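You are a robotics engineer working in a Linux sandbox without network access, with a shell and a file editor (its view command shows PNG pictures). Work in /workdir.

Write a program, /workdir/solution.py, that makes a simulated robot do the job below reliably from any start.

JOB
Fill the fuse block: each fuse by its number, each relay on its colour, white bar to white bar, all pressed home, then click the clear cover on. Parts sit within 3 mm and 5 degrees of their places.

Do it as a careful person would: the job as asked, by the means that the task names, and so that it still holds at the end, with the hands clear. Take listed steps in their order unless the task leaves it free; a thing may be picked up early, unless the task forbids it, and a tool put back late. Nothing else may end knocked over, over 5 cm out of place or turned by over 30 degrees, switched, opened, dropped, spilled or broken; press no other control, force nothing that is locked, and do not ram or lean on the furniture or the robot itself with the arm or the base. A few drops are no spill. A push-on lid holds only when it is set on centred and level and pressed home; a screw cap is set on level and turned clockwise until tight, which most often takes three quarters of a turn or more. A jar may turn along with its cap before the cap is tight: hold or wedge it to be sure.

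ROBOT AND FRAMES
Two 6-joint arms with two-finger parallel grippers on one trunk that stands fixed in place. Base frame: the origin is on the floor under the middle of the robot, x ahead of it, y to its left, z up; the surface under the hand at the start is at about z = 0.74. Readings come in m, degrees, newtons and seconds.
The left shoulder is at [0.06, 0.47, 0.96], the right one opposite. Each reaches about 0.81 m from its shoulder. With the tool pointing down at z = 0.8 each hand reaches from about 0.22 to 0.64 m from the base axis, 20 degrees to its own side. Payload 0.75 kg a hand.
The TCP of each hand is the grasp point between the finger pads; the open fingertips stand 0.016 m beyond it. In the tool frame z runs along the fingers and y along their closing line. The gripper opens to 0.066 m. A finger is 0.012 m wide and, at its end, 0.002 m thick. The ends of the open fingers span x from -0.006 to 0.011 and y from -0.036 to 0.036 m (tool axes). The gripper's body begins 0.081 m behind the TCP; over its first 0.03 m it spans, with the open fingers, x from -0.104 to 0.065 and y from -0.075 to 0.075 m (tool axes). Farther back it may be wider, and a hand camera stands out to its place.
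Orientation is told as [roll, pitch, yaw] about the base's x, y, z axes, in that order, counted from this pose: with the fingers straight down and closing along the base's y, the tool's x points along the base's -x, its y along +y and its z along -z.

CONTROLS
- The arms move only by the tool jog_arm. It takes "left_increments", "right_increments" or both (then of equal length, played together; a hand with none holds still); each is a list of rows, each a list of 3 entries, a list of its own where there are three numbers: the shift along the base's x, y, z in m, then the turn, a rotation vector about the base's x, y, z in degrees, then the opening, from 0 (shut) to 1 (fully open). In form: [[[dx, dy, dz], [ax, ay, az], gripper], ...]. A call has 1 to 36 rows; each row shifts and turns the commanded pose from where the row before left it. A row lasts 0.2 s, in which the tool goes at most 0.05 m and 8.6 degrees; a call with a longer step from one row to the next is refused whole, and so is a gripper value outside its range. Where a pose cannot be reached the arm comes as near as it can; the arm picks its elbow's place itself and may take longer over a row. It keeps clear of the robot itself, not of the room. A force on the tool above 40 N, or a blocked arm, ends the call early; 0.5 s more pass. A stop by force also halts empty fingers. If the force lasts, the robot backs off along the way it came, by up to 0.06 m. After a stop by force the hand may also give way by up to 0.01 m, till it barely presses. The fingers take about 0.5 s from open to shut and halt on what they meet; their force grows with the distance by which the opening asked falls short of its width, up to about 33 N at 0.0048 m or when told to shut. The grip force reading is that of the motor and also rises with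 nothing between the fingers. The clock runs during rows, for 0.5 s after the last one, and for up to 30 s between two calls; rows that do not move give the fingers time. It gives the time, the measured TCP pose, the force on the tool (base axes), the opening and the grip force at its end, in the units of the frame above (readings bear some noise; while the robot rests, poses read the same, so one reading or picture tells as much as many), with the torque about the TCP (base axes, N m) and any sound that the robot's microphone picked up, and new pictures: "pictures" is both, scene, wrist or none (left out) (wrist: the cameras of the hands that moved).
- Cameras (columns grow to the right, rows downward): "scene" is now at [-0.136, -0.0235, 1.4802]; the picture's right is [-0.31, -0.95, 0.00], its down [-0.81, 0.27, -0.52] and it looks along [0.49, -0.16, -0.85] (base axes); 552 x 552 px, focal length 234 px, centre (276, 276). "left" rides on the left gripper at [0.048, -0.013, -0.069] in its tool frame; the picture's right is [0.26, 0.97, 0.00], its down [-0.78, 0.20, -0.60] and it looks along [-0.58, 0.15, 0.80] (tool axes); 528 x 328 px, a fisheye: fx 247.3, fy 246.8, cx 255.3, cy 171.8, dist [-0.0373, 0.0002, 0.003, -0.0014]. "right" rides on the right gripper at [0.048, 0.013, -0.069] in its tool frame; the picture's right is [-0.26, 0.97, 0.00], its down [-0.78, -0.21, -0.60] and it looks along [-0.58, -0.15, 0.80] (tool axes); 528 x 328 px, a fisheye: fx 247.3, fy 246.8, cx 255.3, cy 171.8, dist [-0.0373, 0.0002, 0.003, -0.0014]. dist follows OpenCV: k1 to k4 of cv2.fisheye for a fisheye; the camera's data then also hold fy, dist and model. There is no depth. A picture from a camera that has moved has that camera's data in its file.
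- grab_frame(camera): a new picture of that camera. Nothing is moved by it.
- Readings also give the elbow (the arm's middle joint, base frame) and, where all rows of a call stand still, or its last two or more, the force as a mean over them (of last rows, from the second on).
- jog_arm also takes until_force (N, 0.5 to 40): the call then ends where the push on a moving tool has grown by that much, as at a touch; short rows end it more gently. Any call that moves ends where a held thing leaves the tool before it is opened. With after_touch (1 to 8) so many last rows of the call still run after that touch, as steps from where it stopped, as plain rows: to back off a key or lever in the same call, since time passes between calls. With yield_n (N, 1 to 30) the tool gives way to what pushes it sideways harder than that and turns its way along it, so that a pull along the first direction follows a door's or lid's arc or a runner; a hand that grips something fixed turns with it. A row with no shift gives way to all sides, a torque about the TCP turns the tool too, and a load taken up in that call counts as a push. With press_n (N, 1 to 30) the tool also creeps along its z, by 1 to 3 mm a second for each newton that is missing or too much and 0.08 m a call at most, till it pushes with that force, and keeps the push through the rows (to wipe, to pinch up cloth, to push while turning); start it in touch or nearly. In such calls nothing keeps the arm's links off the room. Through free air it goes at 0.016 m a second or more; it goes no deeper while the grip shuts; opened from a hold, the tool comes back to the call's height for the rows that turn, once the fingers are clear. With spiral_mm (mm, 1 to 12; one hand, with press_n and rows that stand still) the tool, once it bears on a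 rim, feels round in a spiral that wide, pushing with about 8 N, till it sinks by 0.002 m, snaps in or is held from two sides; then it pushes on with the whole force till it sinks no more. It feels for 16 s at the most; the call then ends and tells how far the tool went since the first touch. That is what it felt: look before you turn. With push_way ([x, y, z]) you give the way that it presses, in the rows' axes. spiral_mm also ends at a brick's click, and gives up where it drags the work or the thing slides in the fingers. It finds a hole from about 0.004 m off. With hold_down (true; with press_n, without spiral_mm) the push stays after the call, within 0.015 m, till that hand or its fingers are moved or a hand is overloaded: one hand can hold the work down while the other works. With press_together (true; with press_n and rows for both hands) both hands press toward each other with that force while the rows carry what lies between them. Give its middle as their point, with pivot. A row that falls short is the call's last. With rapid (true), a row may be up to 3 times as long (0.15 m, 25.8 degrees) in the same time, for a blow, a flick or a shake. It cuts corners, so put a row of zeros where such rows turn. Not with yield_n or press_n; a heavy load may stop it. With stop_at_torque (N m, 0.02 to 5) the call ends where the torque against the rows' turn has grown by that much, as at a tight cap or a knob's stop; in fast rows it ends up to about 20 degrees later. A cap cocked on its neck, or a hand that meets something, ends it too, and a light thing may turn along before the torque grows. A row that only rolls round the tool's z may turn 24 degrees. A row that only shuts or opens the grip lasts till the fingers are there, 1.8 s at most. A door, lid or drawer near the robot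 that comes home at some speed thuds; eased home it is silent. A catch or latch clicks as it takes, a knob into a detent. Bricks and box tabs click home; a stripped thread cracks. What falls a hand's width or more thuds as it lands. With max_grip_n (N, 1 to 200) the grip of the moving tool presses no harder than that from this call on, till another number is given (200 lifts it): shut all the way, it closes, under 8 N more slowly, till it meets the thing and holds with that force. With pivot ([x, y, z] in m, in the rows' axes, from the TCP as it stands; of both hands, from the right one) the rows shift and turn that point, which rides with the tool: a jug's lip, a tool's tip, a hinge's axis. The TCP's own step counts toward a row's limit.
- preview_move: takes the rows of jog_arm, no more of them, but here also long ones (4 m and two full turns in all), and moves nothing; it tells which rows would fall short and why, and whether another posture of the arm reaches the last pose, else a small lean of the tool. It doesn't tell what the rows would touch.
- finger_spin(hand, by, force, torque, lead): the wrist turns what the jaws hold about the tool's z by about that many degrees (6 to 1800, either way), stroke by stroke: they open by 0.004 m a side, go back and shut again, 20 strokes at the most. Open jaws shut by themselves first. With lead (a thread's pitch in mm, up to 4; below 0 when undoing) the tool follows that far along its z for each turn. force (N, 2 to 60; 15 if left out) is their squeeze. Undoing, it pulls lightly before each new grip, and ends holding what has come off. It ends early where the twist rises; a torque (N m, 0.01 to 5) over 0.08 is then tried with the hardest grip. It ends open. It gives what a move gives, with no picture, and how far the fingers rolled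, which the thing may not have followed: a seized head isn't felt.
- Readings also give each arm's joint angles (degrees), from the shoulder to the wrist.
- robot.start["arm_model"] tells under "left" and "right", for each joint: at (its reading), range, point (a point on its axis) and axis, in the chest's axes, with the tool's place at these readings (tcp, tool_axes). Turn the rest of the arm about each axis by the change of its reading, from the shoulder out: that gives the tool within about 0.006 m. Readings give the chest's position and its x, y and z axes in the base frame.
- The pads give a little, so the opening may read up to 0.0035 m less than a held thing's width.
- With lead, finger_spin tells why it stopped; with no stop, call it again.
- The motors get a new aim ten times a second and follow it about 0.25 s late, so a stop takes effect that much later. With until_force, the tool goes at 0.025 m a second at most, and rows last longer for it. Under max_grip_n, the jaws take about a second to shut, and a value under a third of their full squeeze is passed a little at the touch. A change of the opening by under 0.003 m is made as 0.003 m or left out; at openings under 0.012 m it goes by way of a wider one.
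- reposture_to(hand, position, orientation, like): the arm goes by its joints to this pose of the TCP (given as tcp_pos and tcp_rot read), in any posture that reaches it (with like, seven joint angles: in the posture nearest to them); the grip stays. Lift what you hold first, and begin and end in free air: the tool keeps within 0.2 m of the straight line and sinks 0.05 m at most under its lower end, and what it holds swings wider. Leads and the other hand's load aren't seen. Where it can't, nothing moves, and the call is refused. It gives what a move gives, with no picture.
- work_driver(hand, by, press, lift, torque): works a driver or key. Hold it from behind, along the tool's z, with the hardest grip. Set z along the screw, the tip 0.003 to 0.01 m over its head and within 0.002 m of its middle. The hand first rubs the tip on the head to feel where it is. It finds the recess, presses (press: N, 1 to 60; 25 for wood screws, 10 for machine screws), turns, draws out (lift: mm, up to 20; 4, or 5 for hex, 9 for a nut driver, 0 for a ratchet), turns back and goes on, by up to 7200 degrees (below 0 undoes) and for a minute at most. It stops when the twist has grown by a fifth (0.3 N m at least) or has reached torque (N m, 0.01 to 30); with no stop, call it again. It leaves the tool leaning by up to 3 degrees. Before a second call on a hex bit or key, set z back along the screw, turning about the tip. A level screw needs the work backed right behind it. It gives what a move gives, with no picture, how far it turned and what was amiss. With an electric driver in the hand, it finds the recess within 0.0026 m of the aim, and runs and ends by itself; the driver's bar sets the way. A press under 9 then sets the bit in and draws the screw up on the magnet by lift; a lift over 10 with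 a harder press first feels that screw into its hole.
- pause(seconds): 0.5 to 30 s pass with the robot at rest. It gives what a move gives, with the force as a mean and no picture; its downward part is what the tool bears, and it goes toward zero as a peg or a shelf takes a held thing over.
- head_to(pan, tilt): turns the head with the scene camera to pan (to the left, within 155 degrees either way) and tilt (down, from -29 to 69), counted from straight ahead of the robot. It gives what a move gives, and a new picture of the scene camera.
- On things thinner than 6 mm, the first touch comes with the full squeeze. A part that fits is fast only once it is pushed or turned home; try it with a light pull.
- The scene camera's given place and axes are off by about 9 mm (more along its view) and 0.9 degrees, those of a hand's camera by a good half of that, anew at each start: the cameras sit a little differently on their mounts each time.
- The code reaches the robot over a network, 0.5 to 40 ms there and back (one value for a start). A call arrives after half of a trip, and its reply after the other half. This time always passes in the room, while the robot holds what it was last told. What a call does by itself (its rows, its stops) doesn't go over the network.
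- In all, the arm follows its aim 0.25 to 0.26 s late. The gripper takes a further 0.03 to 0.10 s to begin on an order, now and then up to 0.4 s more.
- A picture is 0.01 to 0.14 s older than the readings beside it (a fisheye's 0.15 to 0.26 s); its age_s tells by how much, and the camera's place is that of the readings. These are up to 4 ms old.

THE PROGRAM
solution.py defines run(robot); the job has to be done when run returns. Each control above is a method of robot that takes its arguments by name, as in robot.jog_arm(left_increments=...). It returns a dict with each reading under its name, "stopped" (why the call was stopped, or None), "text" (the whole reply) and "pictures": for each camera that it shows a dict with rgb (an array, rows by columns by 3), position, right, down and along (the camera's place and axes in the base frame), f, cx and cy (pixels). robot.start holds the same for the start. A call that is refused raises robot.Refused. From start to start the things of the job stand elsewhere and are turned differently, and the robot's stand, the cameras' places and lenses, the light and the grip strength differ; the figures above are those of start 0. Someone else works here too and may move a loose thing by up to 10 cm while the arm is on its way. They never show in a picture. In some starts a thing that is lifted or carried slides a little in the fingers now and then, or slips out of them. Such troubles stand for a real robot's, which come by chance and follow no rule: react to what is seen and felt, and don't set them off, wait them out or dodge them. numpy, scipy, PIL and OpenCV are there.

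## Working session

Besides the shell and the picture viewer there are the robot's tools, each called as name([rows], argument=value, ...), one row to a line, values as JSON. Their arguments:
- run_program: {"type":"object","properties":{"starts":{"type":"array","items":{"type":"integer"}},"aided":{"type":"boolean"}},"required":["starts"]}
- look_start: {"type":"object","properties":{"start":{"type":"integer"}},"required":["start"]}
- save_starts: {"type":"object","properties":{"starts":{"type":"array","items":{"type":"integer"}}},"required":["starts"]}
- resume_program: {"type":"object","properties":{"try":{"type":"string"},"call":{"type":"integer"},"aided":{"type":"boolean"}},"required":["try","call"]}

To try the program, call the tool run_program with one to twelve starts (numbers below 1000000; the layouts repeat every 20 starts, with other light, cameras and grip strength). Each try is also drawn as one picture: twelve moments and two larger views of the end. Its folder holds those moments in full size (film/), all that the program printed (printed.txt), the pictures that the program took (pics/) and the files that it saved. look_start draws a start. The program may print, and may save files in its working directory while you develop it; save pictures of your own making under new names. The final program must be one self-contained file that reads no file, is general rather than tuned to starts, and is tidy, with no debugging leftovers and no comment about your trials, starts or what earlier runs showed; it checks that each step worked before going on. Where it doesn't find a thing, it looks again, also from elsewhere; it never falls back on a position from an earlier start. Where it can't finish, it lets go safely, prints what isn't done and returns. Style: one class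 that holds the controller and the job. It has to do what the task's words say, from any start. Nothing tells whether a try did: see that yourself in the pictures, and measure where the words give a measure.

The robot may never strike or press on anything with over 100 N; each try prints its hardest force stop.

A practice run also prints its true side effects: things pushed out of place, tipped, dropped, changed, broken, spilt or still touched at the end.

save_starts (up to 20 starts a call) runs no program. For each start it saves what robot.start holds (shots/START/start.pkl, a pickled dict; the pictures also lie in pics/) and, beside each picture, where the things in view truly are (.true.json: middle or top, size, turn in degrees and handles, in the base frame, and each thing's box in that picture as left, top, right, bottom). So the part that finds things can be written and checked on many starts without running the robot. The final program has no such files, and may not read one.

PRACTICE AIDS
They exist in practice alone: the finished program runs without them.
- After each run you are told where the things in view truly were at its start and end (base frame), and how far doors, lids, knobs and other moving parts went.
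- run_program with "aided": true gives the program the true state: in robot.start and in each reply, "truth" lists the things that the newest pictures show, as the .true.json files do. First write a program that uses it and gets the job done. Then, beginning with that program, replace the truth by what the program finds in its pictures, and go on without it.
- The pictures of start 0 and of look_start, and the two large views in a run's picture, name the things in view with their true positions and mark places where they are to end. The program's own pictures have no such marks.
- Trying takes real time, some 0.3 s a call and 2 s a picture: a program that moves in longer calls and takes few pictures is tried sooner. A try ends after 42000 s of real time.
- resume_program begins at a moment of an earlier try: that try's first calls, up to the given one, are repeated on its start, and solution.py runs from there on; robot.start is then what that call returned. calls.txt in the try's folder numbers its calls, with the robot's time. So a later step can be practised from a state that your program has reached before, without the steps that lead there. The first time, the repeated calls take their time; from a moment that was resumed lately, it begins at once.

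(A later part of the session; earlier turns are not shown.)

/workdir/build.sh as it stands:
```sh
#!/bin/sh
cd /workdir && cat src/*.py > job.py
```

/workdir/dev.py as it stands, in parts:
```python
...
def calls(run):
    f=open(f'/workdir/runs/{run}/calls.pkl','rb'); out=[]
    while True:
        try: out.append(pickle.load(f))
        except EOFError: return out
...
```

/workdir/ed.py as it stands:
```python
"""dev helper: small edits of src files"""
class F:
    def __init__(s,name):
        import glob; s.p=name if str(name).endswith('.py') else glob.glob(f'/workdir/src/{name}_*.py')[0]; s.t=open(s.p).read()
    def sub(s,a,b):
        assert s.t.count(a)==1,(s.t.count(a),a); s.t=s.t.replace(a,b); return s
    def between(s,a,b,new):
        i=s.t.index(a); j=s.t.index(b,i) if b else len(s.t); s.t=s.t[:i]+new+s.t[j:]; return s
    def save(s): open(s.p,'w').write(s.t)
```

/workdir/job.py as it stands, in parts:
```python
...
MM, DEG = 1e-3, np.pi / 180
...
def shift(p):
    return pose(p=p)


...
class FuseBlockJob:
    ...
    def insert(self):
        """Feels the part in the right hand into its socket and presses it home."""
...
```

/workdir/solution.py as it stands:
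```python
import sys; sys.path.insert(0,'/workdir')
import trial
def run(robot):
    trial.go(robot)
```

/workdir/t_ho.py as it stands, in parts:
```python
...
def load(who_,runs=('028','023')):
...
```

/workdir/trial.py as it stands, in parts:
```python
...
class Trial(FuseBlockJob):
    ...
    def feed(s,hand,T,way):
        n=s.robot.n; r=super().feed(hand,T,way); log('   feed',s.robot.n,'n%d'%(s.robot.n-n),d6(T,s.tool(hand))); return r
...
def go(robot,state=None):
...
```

```bash
cd /workdir && cat > t_221.py <<'E'
import pickle,sys
from job import *
from dev import *
import trial
C=calls('040_start221')
for i in range(79,97):
    n,kw,r=C[i]
    print(i,n,len(kw.get('left_increments',[])),np.array(r['left_tcp_pos'])*1000,np.array(r['left_tcp_rot']),np.array(r['left_contact_force']),np.array(r['left_moment'])*10,np.array(r['left_joint angles']),np.array(r['left_elbow'])*1000)
s=pickle.load(open('runs/040_start221/st_0080.pkl','rb'))
print(type(s))
E
python3 t_221.py; sed -n 1,60p trial.py | cut -c1-220
```

```text
79 jog_arm 7 [260.9 172.9 806.5] [ 0.8  9.3 81. ] [-1.6  1.3 -6.3] [-1.1 -0.7 -0.5] [ 51.9  16.5   0.  122.8  12.7  35.7 122.7] [ 147.9  358.1 1231. ]
80 jog_arm 1 [260.9 172.4 807. ] [ 0.8  9.2 81. ] [-1.2  1.9 -6.6] [-0.7 -1.1 -0.5] [ 51.9  16.4   0.  122.7  12.7  35.8 122.8] [ 147.9  358.1 1231. ]
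81 jog_arm 8 [273.8 226.6 793.2] [ 0.9  9.3 93. ] [-0.4 -0.1  4. ] [0.8 0.7 0.4] [ 44.5  14.    0.  131.2  14.3  29.2 125.2] [ 152.9  378.9 1237. ]
82 jog_arm 1 [273.7 226.7 793.2] [ 0.9  9.3 93. ] [ 1.4 -0.9  1.2] [ 0.  -0.2  0.6] [ 44.5  14.    0.  131.3  14.3  29.2 125.2] [ 152.9  378.9 1237. ]
83 jog_arm 3 [278.  222.1 782.2] [-0.1 11.1 92.3] [ 1.2 -0.8  1.6] [-0.4 -0.2 -0.2] [ 44.1  16.1   0.  131.6  18.   25.2 120.6] [ 161.  372. 1232.]
84 jog_arm 1 [278.2 221.8 781.8] [-0.5 10.9 92.5] [-9.  10.9 32.3] [-1.6 -1.3 -0.4] [ 44.4  16.2   0.  131.6  17.2  24.9 121.8] [ 161.  372. 1232.]
85 jog_arm 1 [278.7 221.5 781.6] [-0.6 11.  92.5] [-8.9  7.1 30.6] [-1.2 -1.4 -0.4] [ 44.4  16.2   0.  131.6  17.2  24.7 121.8] [ 161.1  371.1 1230.9]
86 jog_arm 1 [279.1 221.1 781.6] [-0.7 11.1 92.6] [-10.5   9.5  33.8] [-2.5 -3.6  0.5] [ 44.4  16.2   0.  131.6  17.2  24.5 121.8] [ 161.1  371.1 1230.9]
87 jog_arm 1 [279.9 220.4 781.7] [-0.7 11.1 92.5] [ 1.4 -0.8  1.9] [0.4 0.4 0.6] [ 44.4  16.3   0.  131.3  17.3  24.7 121.6] [ 161.1  371.1 1230.9]
88 reposture_to 0 [280.  220.3 781.7] [-0.7 11.2 92.5] [ 1.  -1.6  1.4] [0.2 0.7 0.1] [ 44.4  16.3   0.  131.3  17.3  24.7 121.6] [ 161.1  371.1 1230.9]
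89 jog_arm 2 [278.4 221.4 852.6] [-0.1 10.5 92.2] [-1.8  0.3 -5.2] [-0.8 -0.6 -0.8] [ 44.4   4.8   0.  128.3  11.2  39.8 128.4] [ 120.1  411.  1254.1]
90 reposture_to 0 [278.9 222.2 851.6] [-0.2 10.2 92.2] [ 0.9 -0.8  4.2] [0.3 1.4 0.3] [ 44.4   4.9   0.  128.4  10.9  39.6 128.6] [ 120.9  410.  1254. ]
91 jog_arm 8 [272.8 270.4 789.8] [ 1.4  9.4 93.1] [ 0.8 -1.6  4.8] [0.9 0.6 0.1] [ 37.7  11.1   0.  137.5  17.8  27.4 115.1] [ 152.1  398.8 1242.9]
92 jog_arm 1 [272.6 270.5 789.7] [ 1.4  9.4 93.1] [ 1.1 -2.1  4.8] [1.1 1.1 0.5] [ 37.7  11.1   0.  137.5  17.8  27.4 115.1] [ 152.1  398.8 1242.9]
93 jog_arm 3 [271.9 272.  763.9] [ 1.7  9.2 92.8] [ 0.3 -1.8  3.6] [0.9 0.8 0.3] [ 37.5  16.4   0.  137.8  21.6  22.6 110.3] [ 172.9  384.  1230.9]
94 jog_arm 1 [271.9 272.1 759.3] [ 1.7  9.2 92.9] [-0.3 -1.9  4.7] [0.9 0.8 0.2] [ 37.5  17.3   0.  137.8  22.6  21.6 109.3] [ 175.9  381.  1229.2]
95 jog_arm 1 [273.5 271.  759.1] [ 1.1  9.8 92.6] [ 1.7 -3.   3. ] [0.8 1.2 0.1] [ 37.3  17.4   0.  138.   23.9  20.8 107.7] [ 175.9  381.  1229.2]
96 jog_arm 1 [274.  271.1 759. ] [ 0.9  9.8 92.6] [ 0.4 -1.3  3.6] [-0.1  1.6  0.9] [ 37.3  17.4   0.  138.   23.9  20.6 107.7] [ 175.9  381.  1229.2]
<class 'trial.Trial'>
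"""Dev wrapper round the job: logs, pickles the state before each step, saves overlay crops."""
import sys,pickle,time,os,traceback
import job as J
from job import *
from dev import *
from t_fit import show
LOG=None
def log(*a):
    global LOG
    if LOG is None: LOG=open('log.txt','w')
    print(*a,file=LOG,flush=True)
def d6(A,B):
    v=untwist(inverse(A)@B); return '%s %s'%(np.round(v[:3]/MM,1),np.round(v[3:]/DEG,1))
class LogSpy(Spy):
    def __getattr__(s,name):
        def call(**kw):
            r=getattr(s._r,name)(**kw); s.n+=1; pickle.dump((name,kw,{k:v for k,v in r.items() if k not in('pictures','truth')}),s.f); s.f.flush()
            if r.get('truth'): s.truth=r['truth']
            odd=[l for l in r.get('text','').split('\n') if l.strip() and not l.startswith(PLAIN) and 'picture' not in l[:40]]
            odd=[l for l in odd if 'heard: snap' not in l]
            if odd: log('   [%d]'%s.n,' | '.join(odd)[:260])
            return r
        return call
    truth=[]
_refit=J.refit
CUR=None
def refit(views,part,T,axis,spreads,screens,wide=False):
    view=views[-1]; U,sc=_refit(views,part,T,axis,spreads,screens,wide); n=CUR.robot.n; who=sys._getframe(1).f_code.co_name
    log('   refit',n,who,'sc %.2f'%sc,d6(T,U),CUR.true_of(part,U),'was',CUR.true_of(part,T)[4:].replace('tilt','t'))
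    os.makedirs('crops',exist_ok=True); im=show(view,part.kind,U,200,.034); cv2.putText(im,'%d %s %.2f'%(n,who[:7],sc),(2,12),0,.45,(255,255,255)); cv2.imwrite('crops/%04d.png'%n,im)
    pickle.dump(([Record(**{**vars(v),'maps':{}}) for v in views],part,T,axis,spreads,screens,who,[t for k,t in true_parts(CUR.robot.truth) if k==part.name]),open('crops/%04d.pkl'%n,'wb'))
    return U,sc
J.refit=refit
class Trial(FuseBlockJob):
    basin=BASIN_ABOUT; cover_away=False; cover_stand=None; gains={'left':1,'right':1}
    stop_after=999
    def true_of(s,part,T):
        c=carry(T,[0,0,-SHAPE[part.kind].pin_length/2]); ts=[t for n,t in true_parts(s.robot.truth) if n==part.name]
        if not ts: return ''
        t=min(ts,key=lambda t:length(c-t['centre'])); return 'err %s tilt %.0f/%d'%(np.round((c-t['centre'])/MM,1),np.arccos(min(1,T[2,2]))/DEG,t['tilt'])
    def step(s):
        global CUR; CUR=s
        s.nsteps=getattr(s,'nsteps',0)+1
        if s.nsteps>s.stop_after: s.setbacks=999; return
        r=s.robot; s.robot=None; pickle.dump(s,open('st_%04d.pkl'%r.n,'wb')); s.robot=r
        try: super().step()
        except Exception as e: log('!!',r.n,repr(e)); raise
    def plan(s,part):
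        from t_plan import describe
        g=super().plan(part); log('  plan',part.name,np.round(part.pose[:3,3]/MM),'lead %.2f'%part.lead,s.true_of(part,part.pose),'NONE' if g is None else '%s %s c%.1f lean%.0f sz%.0f+%.0f roll%d bite%.0f'%(g.hand[0],'di
    def plan_drag(s,part):
        d=super().plan_drag(part); log('  plan_drag','NONE' if d is None else '%s open %.0f lean %.0f c%.1f way %s'%(d[0].hand,d[0].opening/MM,angle(-d[0].tool[:3,2],Z)/DEG,d[0].cost,np.round(d[1]/MM))); return d
    def take(s,hand,T,size,bite):
        try: super().take(hand,T,size,bite)
        finally: log('   take',s.robot.n,d6(T,s.tool(hand)),'w %.1f'%(s.width(hand)/MM),'F',s.force(hand))
    def force(s,hand): return np.array(s.reply[hand+'_contact_force'])
    def follow_block(s,views,*a):
        view=views[0]; B=s.place['block']; e=view.eye; super().follow_block(views,*a); log('   block',d6(inverse(e)@B,inverse(view.eye)@s.place['block']),'share %.2f'%s.share['block'])
    def calibrate(s,*a,**k):
        s.share=super().calibrate(*a,**k); return s.share
```

```bash
cd /workdir && ls runs/040_start221/pics | sed -n 14,40p | tr '\n' ' '; grep -n "green relay" runs/040_start221/log.txt | head -8 | cut -c1-200
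```

```text
010_right.png 013_right.json 013_right.png 015_right.json 015_right.png 018_right.json 018_right.png 020_right.json 020_right.png 024_left.json 024_left.png 027_left.json 027_left.png 029_left.json 029_left.png 032_left.json 032_left.png 035_left.json 035_left.png 038_left.json 038_left.png 040_left.json 040_left.png 043_left.json 043_left.png 046_left.json 046_left.png 3:   found green relay [350. 176. 758.] lead 0.27 err [ 7.2  1.9 -0.8] tilt 91/90
253:inspect 501 t=736 green relay
254:   found green relay [313. 207. 754.] lead 0.39 err [ 6.4  2.1 -0.1] tilt 90/90
255:   found green relay [313. 206. 754.] lead 0.45 err [ 6.3  1.9 -0.3] tilt 90/90
256:  plan green relay [313. 206. 754.] lead 0.45 err [ 6.3  1.9 -0.3] tilt 90/90 l direct c0.0 lean0 sz28+15 roll0 bite17
257:pick 514 t=771 green relay
```

```bash
cd /workdir && ls runs/040_start221/pics | grep png | sed -n 16,34p | tr '\n' ' '; python3 - <<'E'
import glob,cv2,numpy as np,os
fs=sorted(glob.glob('/workdir/runs/040_start221/pics/*_left.png'))
sel=[f for f in fs if 55<=int(os.path.basename(f)[:3])<=112]
print([os.path.basename(f)[:3] for f in sel])
ims=[cv2.putText(cv2.imread(f),os.path.basename(f)[:3],(5,20),0,.7,(255,255,255),2) for f in sel[2:8]]
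cv2.imwrite('/workdir/v/m.png',np.vstack([np.hstack(ims[:3]),np.hstack(ims[3:6])]))
E
```

```text
035_left.png 038_left.png 040_left.png 043_left.png 046_left.png 048_left.png 051_left.png 074_left.png 076_left.png 079_left.png 081_left.png 098_left.png 100_left.png 111_left.png 121_left.png 123_left.png 126_left.png 128_left.png 146_left.png ['074', '076', '079', '081', '098', '100', '111']Traceback (most recent call last):
  File "<stdin>", line 6, in <module>
    return _nx.concatenate(arrs, 0, dtype=dtype, casting=casting)
           ~~~~~~~~~~~~~~~^^^^^^^^^^^^^^^^^^^^^^^^^^^^^^^^^^^^^^^
ValueError: all the input array dimensions except for the concatenation axis must match exactly, but along dimension 1, the array at index 0 has size 1584 and the array at index 1 has size 1056
```

View /workdir/v/m.png

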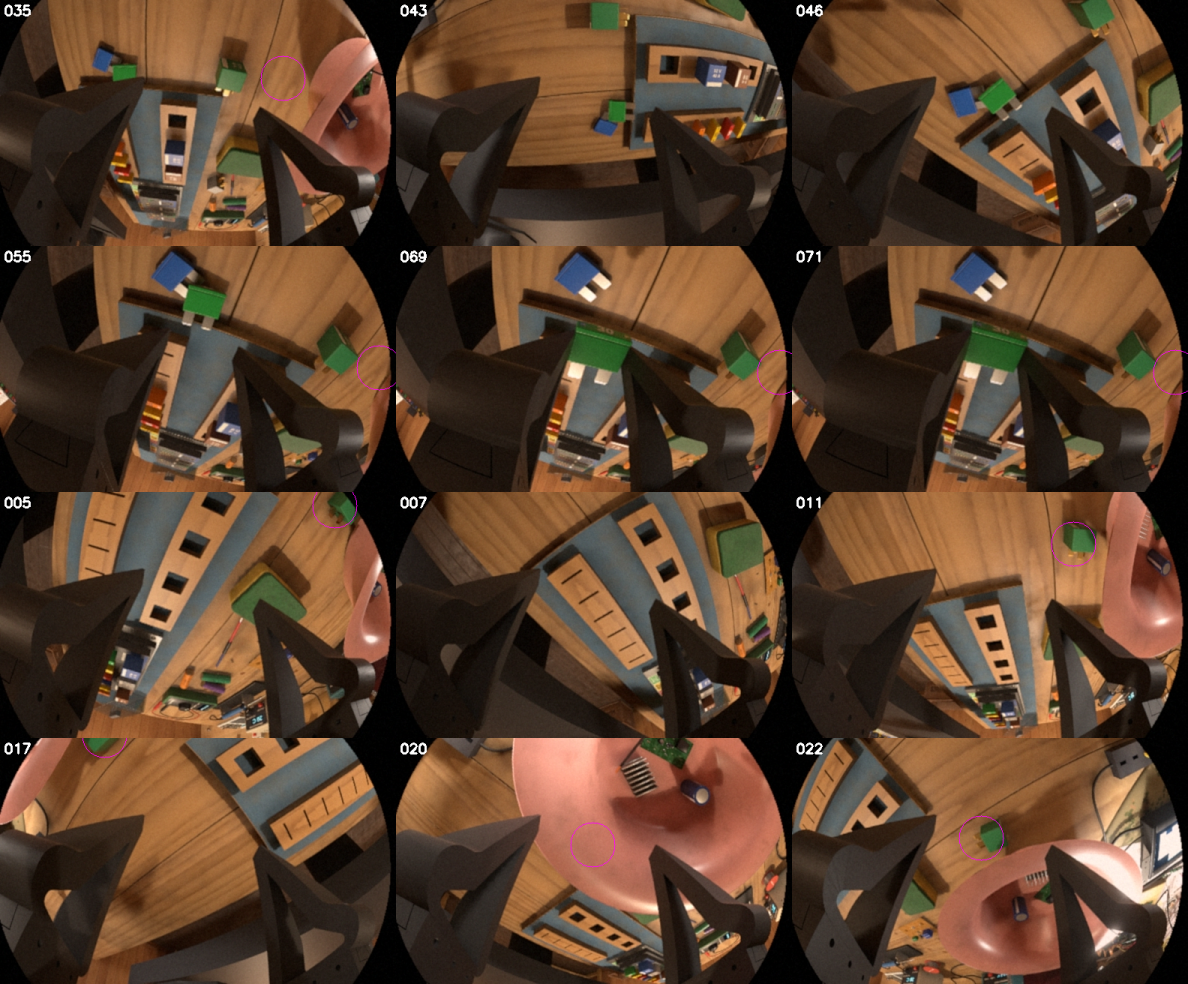

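```bash
cd /workdir && python3 - <<'E'
import glob,cv2,numpy as np,os
d='/workdir/runs/040_start221/pics/'
ims=[cv2.putText(cv2.imread(d+n+'_left.png'),n,(5,20),0,.7,(255,255,255),2) for n in ('048','074','081','098','100','111')]
cv2.imwrite('/workdir/v/m221.png',cv2.resize(np.vstack([np.hstack(ims[:3]),np.hstack(ims[3:6])]),None,fx=.8,fy=.8,interpolation=cv2.INTER_AREA))
E
```

```text
(no output)
```

View /workdir/v/m221.png

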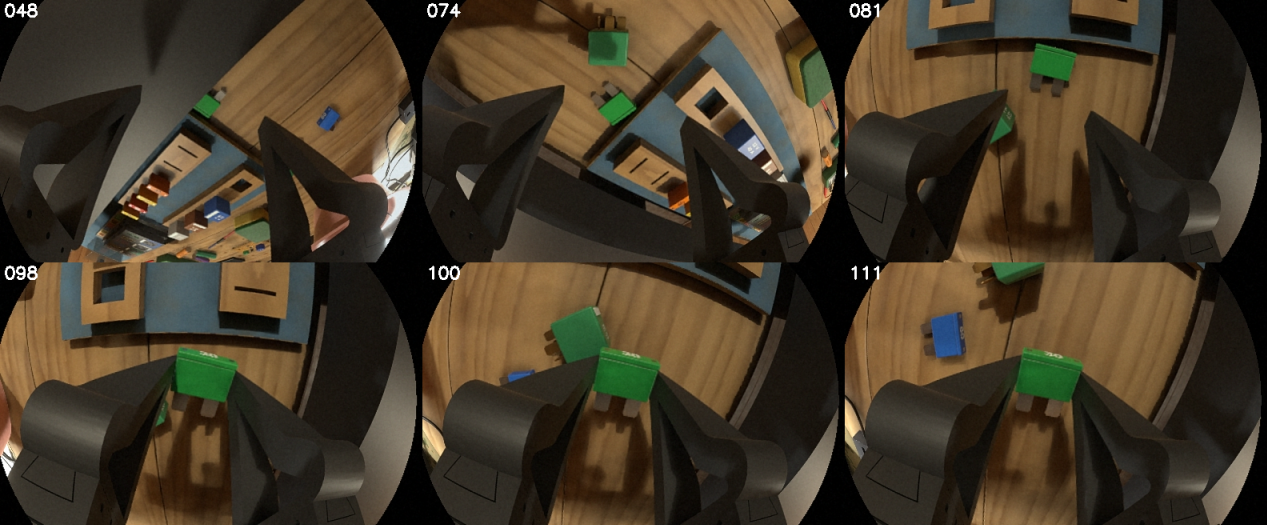

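```bash
cd /workdir && python3 - <<'E'
from ed import F
F(6).sub("""        self.bad_places.append(flat[:3, 3])
        part.pose = flat
""","""        self.bad_places.append(flat[:3, 3])
        if self.feed(hand, shift(8 * MM * Z) @ T, -Z) > 4 * MM:
            self.surveyed = False
            raise RuntimeError(f'something lies where the {part.name} was to be laid down')
        part.pose = flat
""").save()
E
./build.sh; grep -n "def go" -A22 trial.py | cut -c1-200; cat runs/039_start199/solution.py | head -20
```

```text
86:def go(robot,state=None):
87-    spy=LogSpy(robot)
88-    try:
89-        if state:
90-            s=pickle.load(open('/workdir/runs/'+state,'rb')); s.robot=spy; spy.n=int(state[-8:-4]); s.reply=robot.start; s.nsteps=0; s.setbacks=0
91-            for h in s.held.values():
92-                if h and not hasattr(h,'spare'): h.spare=SPARE; h.name=h.part.name
93-            keep=s.reposture; n=[2]
94-            def skip(h,T):
95-                n[0]-=1
96-                if n[0]<0: keep(h,T)
97-            s.reposture=skip; Trial.__getstate__=lambda s:{k:v for k,v in vars(s).items() if k!='reposture'}
98-        else: s=Trial(spy)
99-        s.run(); print('end t=%.0f calls %d cpu %.0f'%(s.reply['time'],spy.n,time.process_time()))
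100-    except Exception: print(traceback.format_exc()[-900:])
import sys; sys.path.insert(0,'/workdir')
import trial, job
job.MOST_SETBACKS=6
job.read_colours=lambda *a:'green yellow red blue yellow orange blue grey green brown'.split()
_fp=trial.Trial.find_parts
def fp(s,views,missing,around=None):
    if not getattr(s,'primed',0):
        s.primed=1
        for p in s.parts:
            if p.name!='green relay': p.seated=True; p.pose=s.socket(p)
    return _fp(s,views,[p for p in missing if not p.seated],around)
trial.Trial.find_parts=fp
def run(robot):
    trial.go(robot)
```

```bash
cd /workdir && cat > solution.py <<'E'
import sys; sys.path.insert(0,'/workdir')
import trial
trial.Trial.stop_after=6
def run(robot):
    trial.go(robot,'040_start221/st_0080.pkl')
E
```

```text
(no output)
```

resume_program(try="040_start221", call=80, aided=true)

```text
start 221: the program ran to its end; ended at 379 s after 120 calls; force stops 0; side effects: none; picture: runs/041_start221/film.png
truly, at the start (base frame, m): fuse block middle [0.285, -0.193, 0.769], turned -89.0 degrees; blue cube relay middle [0.323, 0.065, 0.772], turned -89.0 degrees; grey cube relay middle [0.325, -0.035, 0.772], turned -89.0 degrees; green cube relay middle [0.348, 0.177, 0.759], turned 120.0 degrees; brown cube relay middle [0.324, 0.015, 0.772], turned -179.0 degrees; thirty amp fuse middle [0.209, 0.175, 0.744], turned 93.0 degrees; twenty amp fuse middle [0.23, 0.025, 0.771], turned -89.0 degrees; fifty amp fuse middle [0.23, -0.006, 0.771], turned -89.0 degrees; sixty amp fuse middle [0.348, 0.265, 0.744], turned 17.0 degrees; twenty amp fuse middle [0.231, -0.037, 0.771], turned -89.0 degrees; forty amp fuse middle [0.23, 0.056, 0.771], turned -89.0 degrees; clear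 fuse cover middle [0.285, -0.43, 0.784], turned -89.0 degrees; multimeter knob middle [0.491, -0.3, 0.776], turned to 0.0 degrees (shut 0.0, open 120.0); multimeter middle [0.505, -0.305, 0.754], turned -90.0 degrees; black test lead plug middle [0.525, -0.352, 0.748], turned 90.0 degrees; lithium cell middle [0.452, -0.2, 0.749], turned -78.0 degrees
truly, at the end (base frame, m): fuse block middle [0.285, -0.193, 0.769], turned -89.0 degrees; blue cube relay middle [0.323, 0.065, 0.772], turned -89.0 degrees; grey cube relay middle [0.325, -0.035, 0.772], turned -89.0 degrees; green cube relay middle [0.307, 0.212, 0.754], turned -45.0 degrees; brown cube relay middle [0.324, 0.015, 0.772], turned -179.0 degrees; thirty amp fuse middle [0.272, -0.119, 0.791], turned 91.0 degrees; twenty amp fuse middle [0.23, 0.025, 0.771], turned -89.0 degrees; fifty amp fuse middle [0.23, -0.006, 0.771], turned -89.0 degrees; sixty amp fuse middle [0.348, 0.265, 0.744], turned 17.0 degrees; twenty amp fuse middle [0.231, -0.037, 0.771], turned -89.0 degrees; clear fuse cover middle [0.285, -0.43, 0.784], turned -89.0 degrees; red test probe middle [0.45, -0.41, 0.745], turned -90.0 degrees; black test probe middle [0.474, -0.41, 0.745], turned -90.0 degrees; multimeter knob middle [0.491, -0.3, 0.776], turned to 0.0 degrees (shut 0.0, open 120.0); usb hub middle [0.465, 0.44, 0.749], turned -90.0 degrees; multimeter middle [0.505, -0.305, 0.754], turned -90.0 degrees
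truly, parts that move: multimeter knob turns from 0 (shut) to 120 (open) degrees: 0 at the start, 0 to 0 on the way, 0 at the end
Setback: something lies where the green fuse was to be laid down.
Not in place: yellow fuse, red fuse, blue fuse, yellow fuse, orange fuse, blue relay, grey relay, green relay, brown relay, cover
end t=379 calls 200 cpu 10
```

```bash
cd /workdir && grep -n "#" job.py | grep -v -- "-----" | cut -c1-170; grep -n -i -E "trial|debug|open\(|pickle|truth|start [0-9]|run [0-9]" job.py; awk 'length>120' job.py | wc -l; python3 - <<'E'
import ast,re
s=open('/workdir/job.py').read(); t=ast.parse(s)
names=set()
for n in ast.walk(t):
    if isinstance(n,(ast.FunctionDef,ast.ClassDef)): names.add(n.name)
for n in t.body:
    if isinstance(n,ast.Assign):
        for x in ast.walk(n.targets[0]):
            if isinstance(x,ast.Name): names.add(x.id)
    if isinstance(n,(ast.Import,ast.ImportFrom)):
        for a in n.names: names.add(a.asname or a.name)
print('unused:',[n for n in names if len(re.findall(r'\b'+n+r'\b',s))<2])
for f in ast.walk(t):
    if isinstance(f,ast.FunctionDef):
        st={x.id for x in ast.walk(f) if isinstance(x,ast.Name) and isinstance(x.ctx,ast.Store)}|{a.arg for a in f.args.args}
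        ld={x.id for x in ast.walk(f) if isinstance(x,ast.Name) and isinstance(x.ctx,ast.Load)}
        u=st-ld-{'_','self'}
        if u: print(f.name,u)
E
```

```text
150:JOINT_STIFFNESS = np.array([240, 240, 240, 100, 100, 100])  # N m a radian
152:TIP = np.array([3.6, 0, 15.7]) * MM  # the middle between the fingertips, in the tool frame
153:DOWN = np.diag([-1., 1, -1])  # the tool's axes at roll, pitch and yaw zero
155:BASE_GUARD = box((-300, -700, 600), (183, 700, 842))  # the arms halt where their readings put them in here
220:# The board's frame lies in the middle of its top, x along it away from the racks, y toward the relay rack.
221:BOARD_SEARCH = pose(spin(Z * -90 * DEG), (.35, -.15, .752))  # the middle of the square in which it is looked for
226:BEYOND = box((-900, 150, -20), (400, 600, 105))  # the cluttered bench behind the board, best kept out of
227:BASIN_ABOUT = np.array([-.407, .307, .091])  # the middle of the scrap basin's rim; it is the one tall thing there
232:BLUE_ON_WOOD, BOARD_TINT = np.array([-.75, .1, .65]), np.array([-.14, 0, .03])  # logarithms of red, green and blue
237:# The block's frame lies in the middle of its top, x along the rows, y from the fuses toward the relays.
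246:# The cover's frame lies in the middle of its roof.
248:COVER_SEAT = .034  # the roof's height over the block's top
249:COVER_SECTION = np.array([-45.5, 45.5, -7 + 16j, 7 + 16j, -7, 7, -45.5 - 48j, 45.5 - 48j]) * MM  # its corners, y + iz
806:MOST_LEAN = 36 * DEG  # of the tool from upright, so that the gripper's body stays off the table
855:SAFE_LEVEL = .835  # nothing on the board reaches this high, but for the cover once it is off its stand
856:HOVER = .05  # how far before a grasp the hand lines up
857:LAST_LOOK = shift([-.012, 0, -.055])  # where it stops to look before that
858:SPARE = .008  # how far the fingers open to let a thing go
862:# A part is handed over with its top turned up and toward the right arm, and its x toward the left hand's fingertips.
866:# Swings of the joints: a spiral of the fingertips that grows to a millimetre, and a twisting to and fro.
874:# Looks as (x, y on the board in mm, side of the camera round the board's z, slant, distance), in degrees and mm.
894:        self.bias = {hand: np.zeros(6) for hand in SIDE}  # learnt part of the gap between the joints' aims and angles
895:        self.offset = {hand: np.zeros(6) for hand in SIDE}  # true joint angles less their readings
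897:        self.gains = {hand: 1 for hand in SIDE}  # the cameras' white balance
899:        self.doubt = np.diag(np.r_[ARM_SPREAD, ARM_SPREAD, np.ones(12)] ** 2)  # of offsets, mounts and places
904:        self.cover_stand = None  # the cover's first pose, in the board's frame
1725:        if score < .32 - .02 * self.setbacks:  # a poorer match has to do if no better one is to be had
0
unused: ['__init__']
```

```bash
cd /workdir && cp -r src src_v9 && cp job.py final_v9.py && cp job.py solution.py && md5sum solution.py
```

```text
bf6d5f9da3466290b5622fa9ad4b3929  solution.py
```

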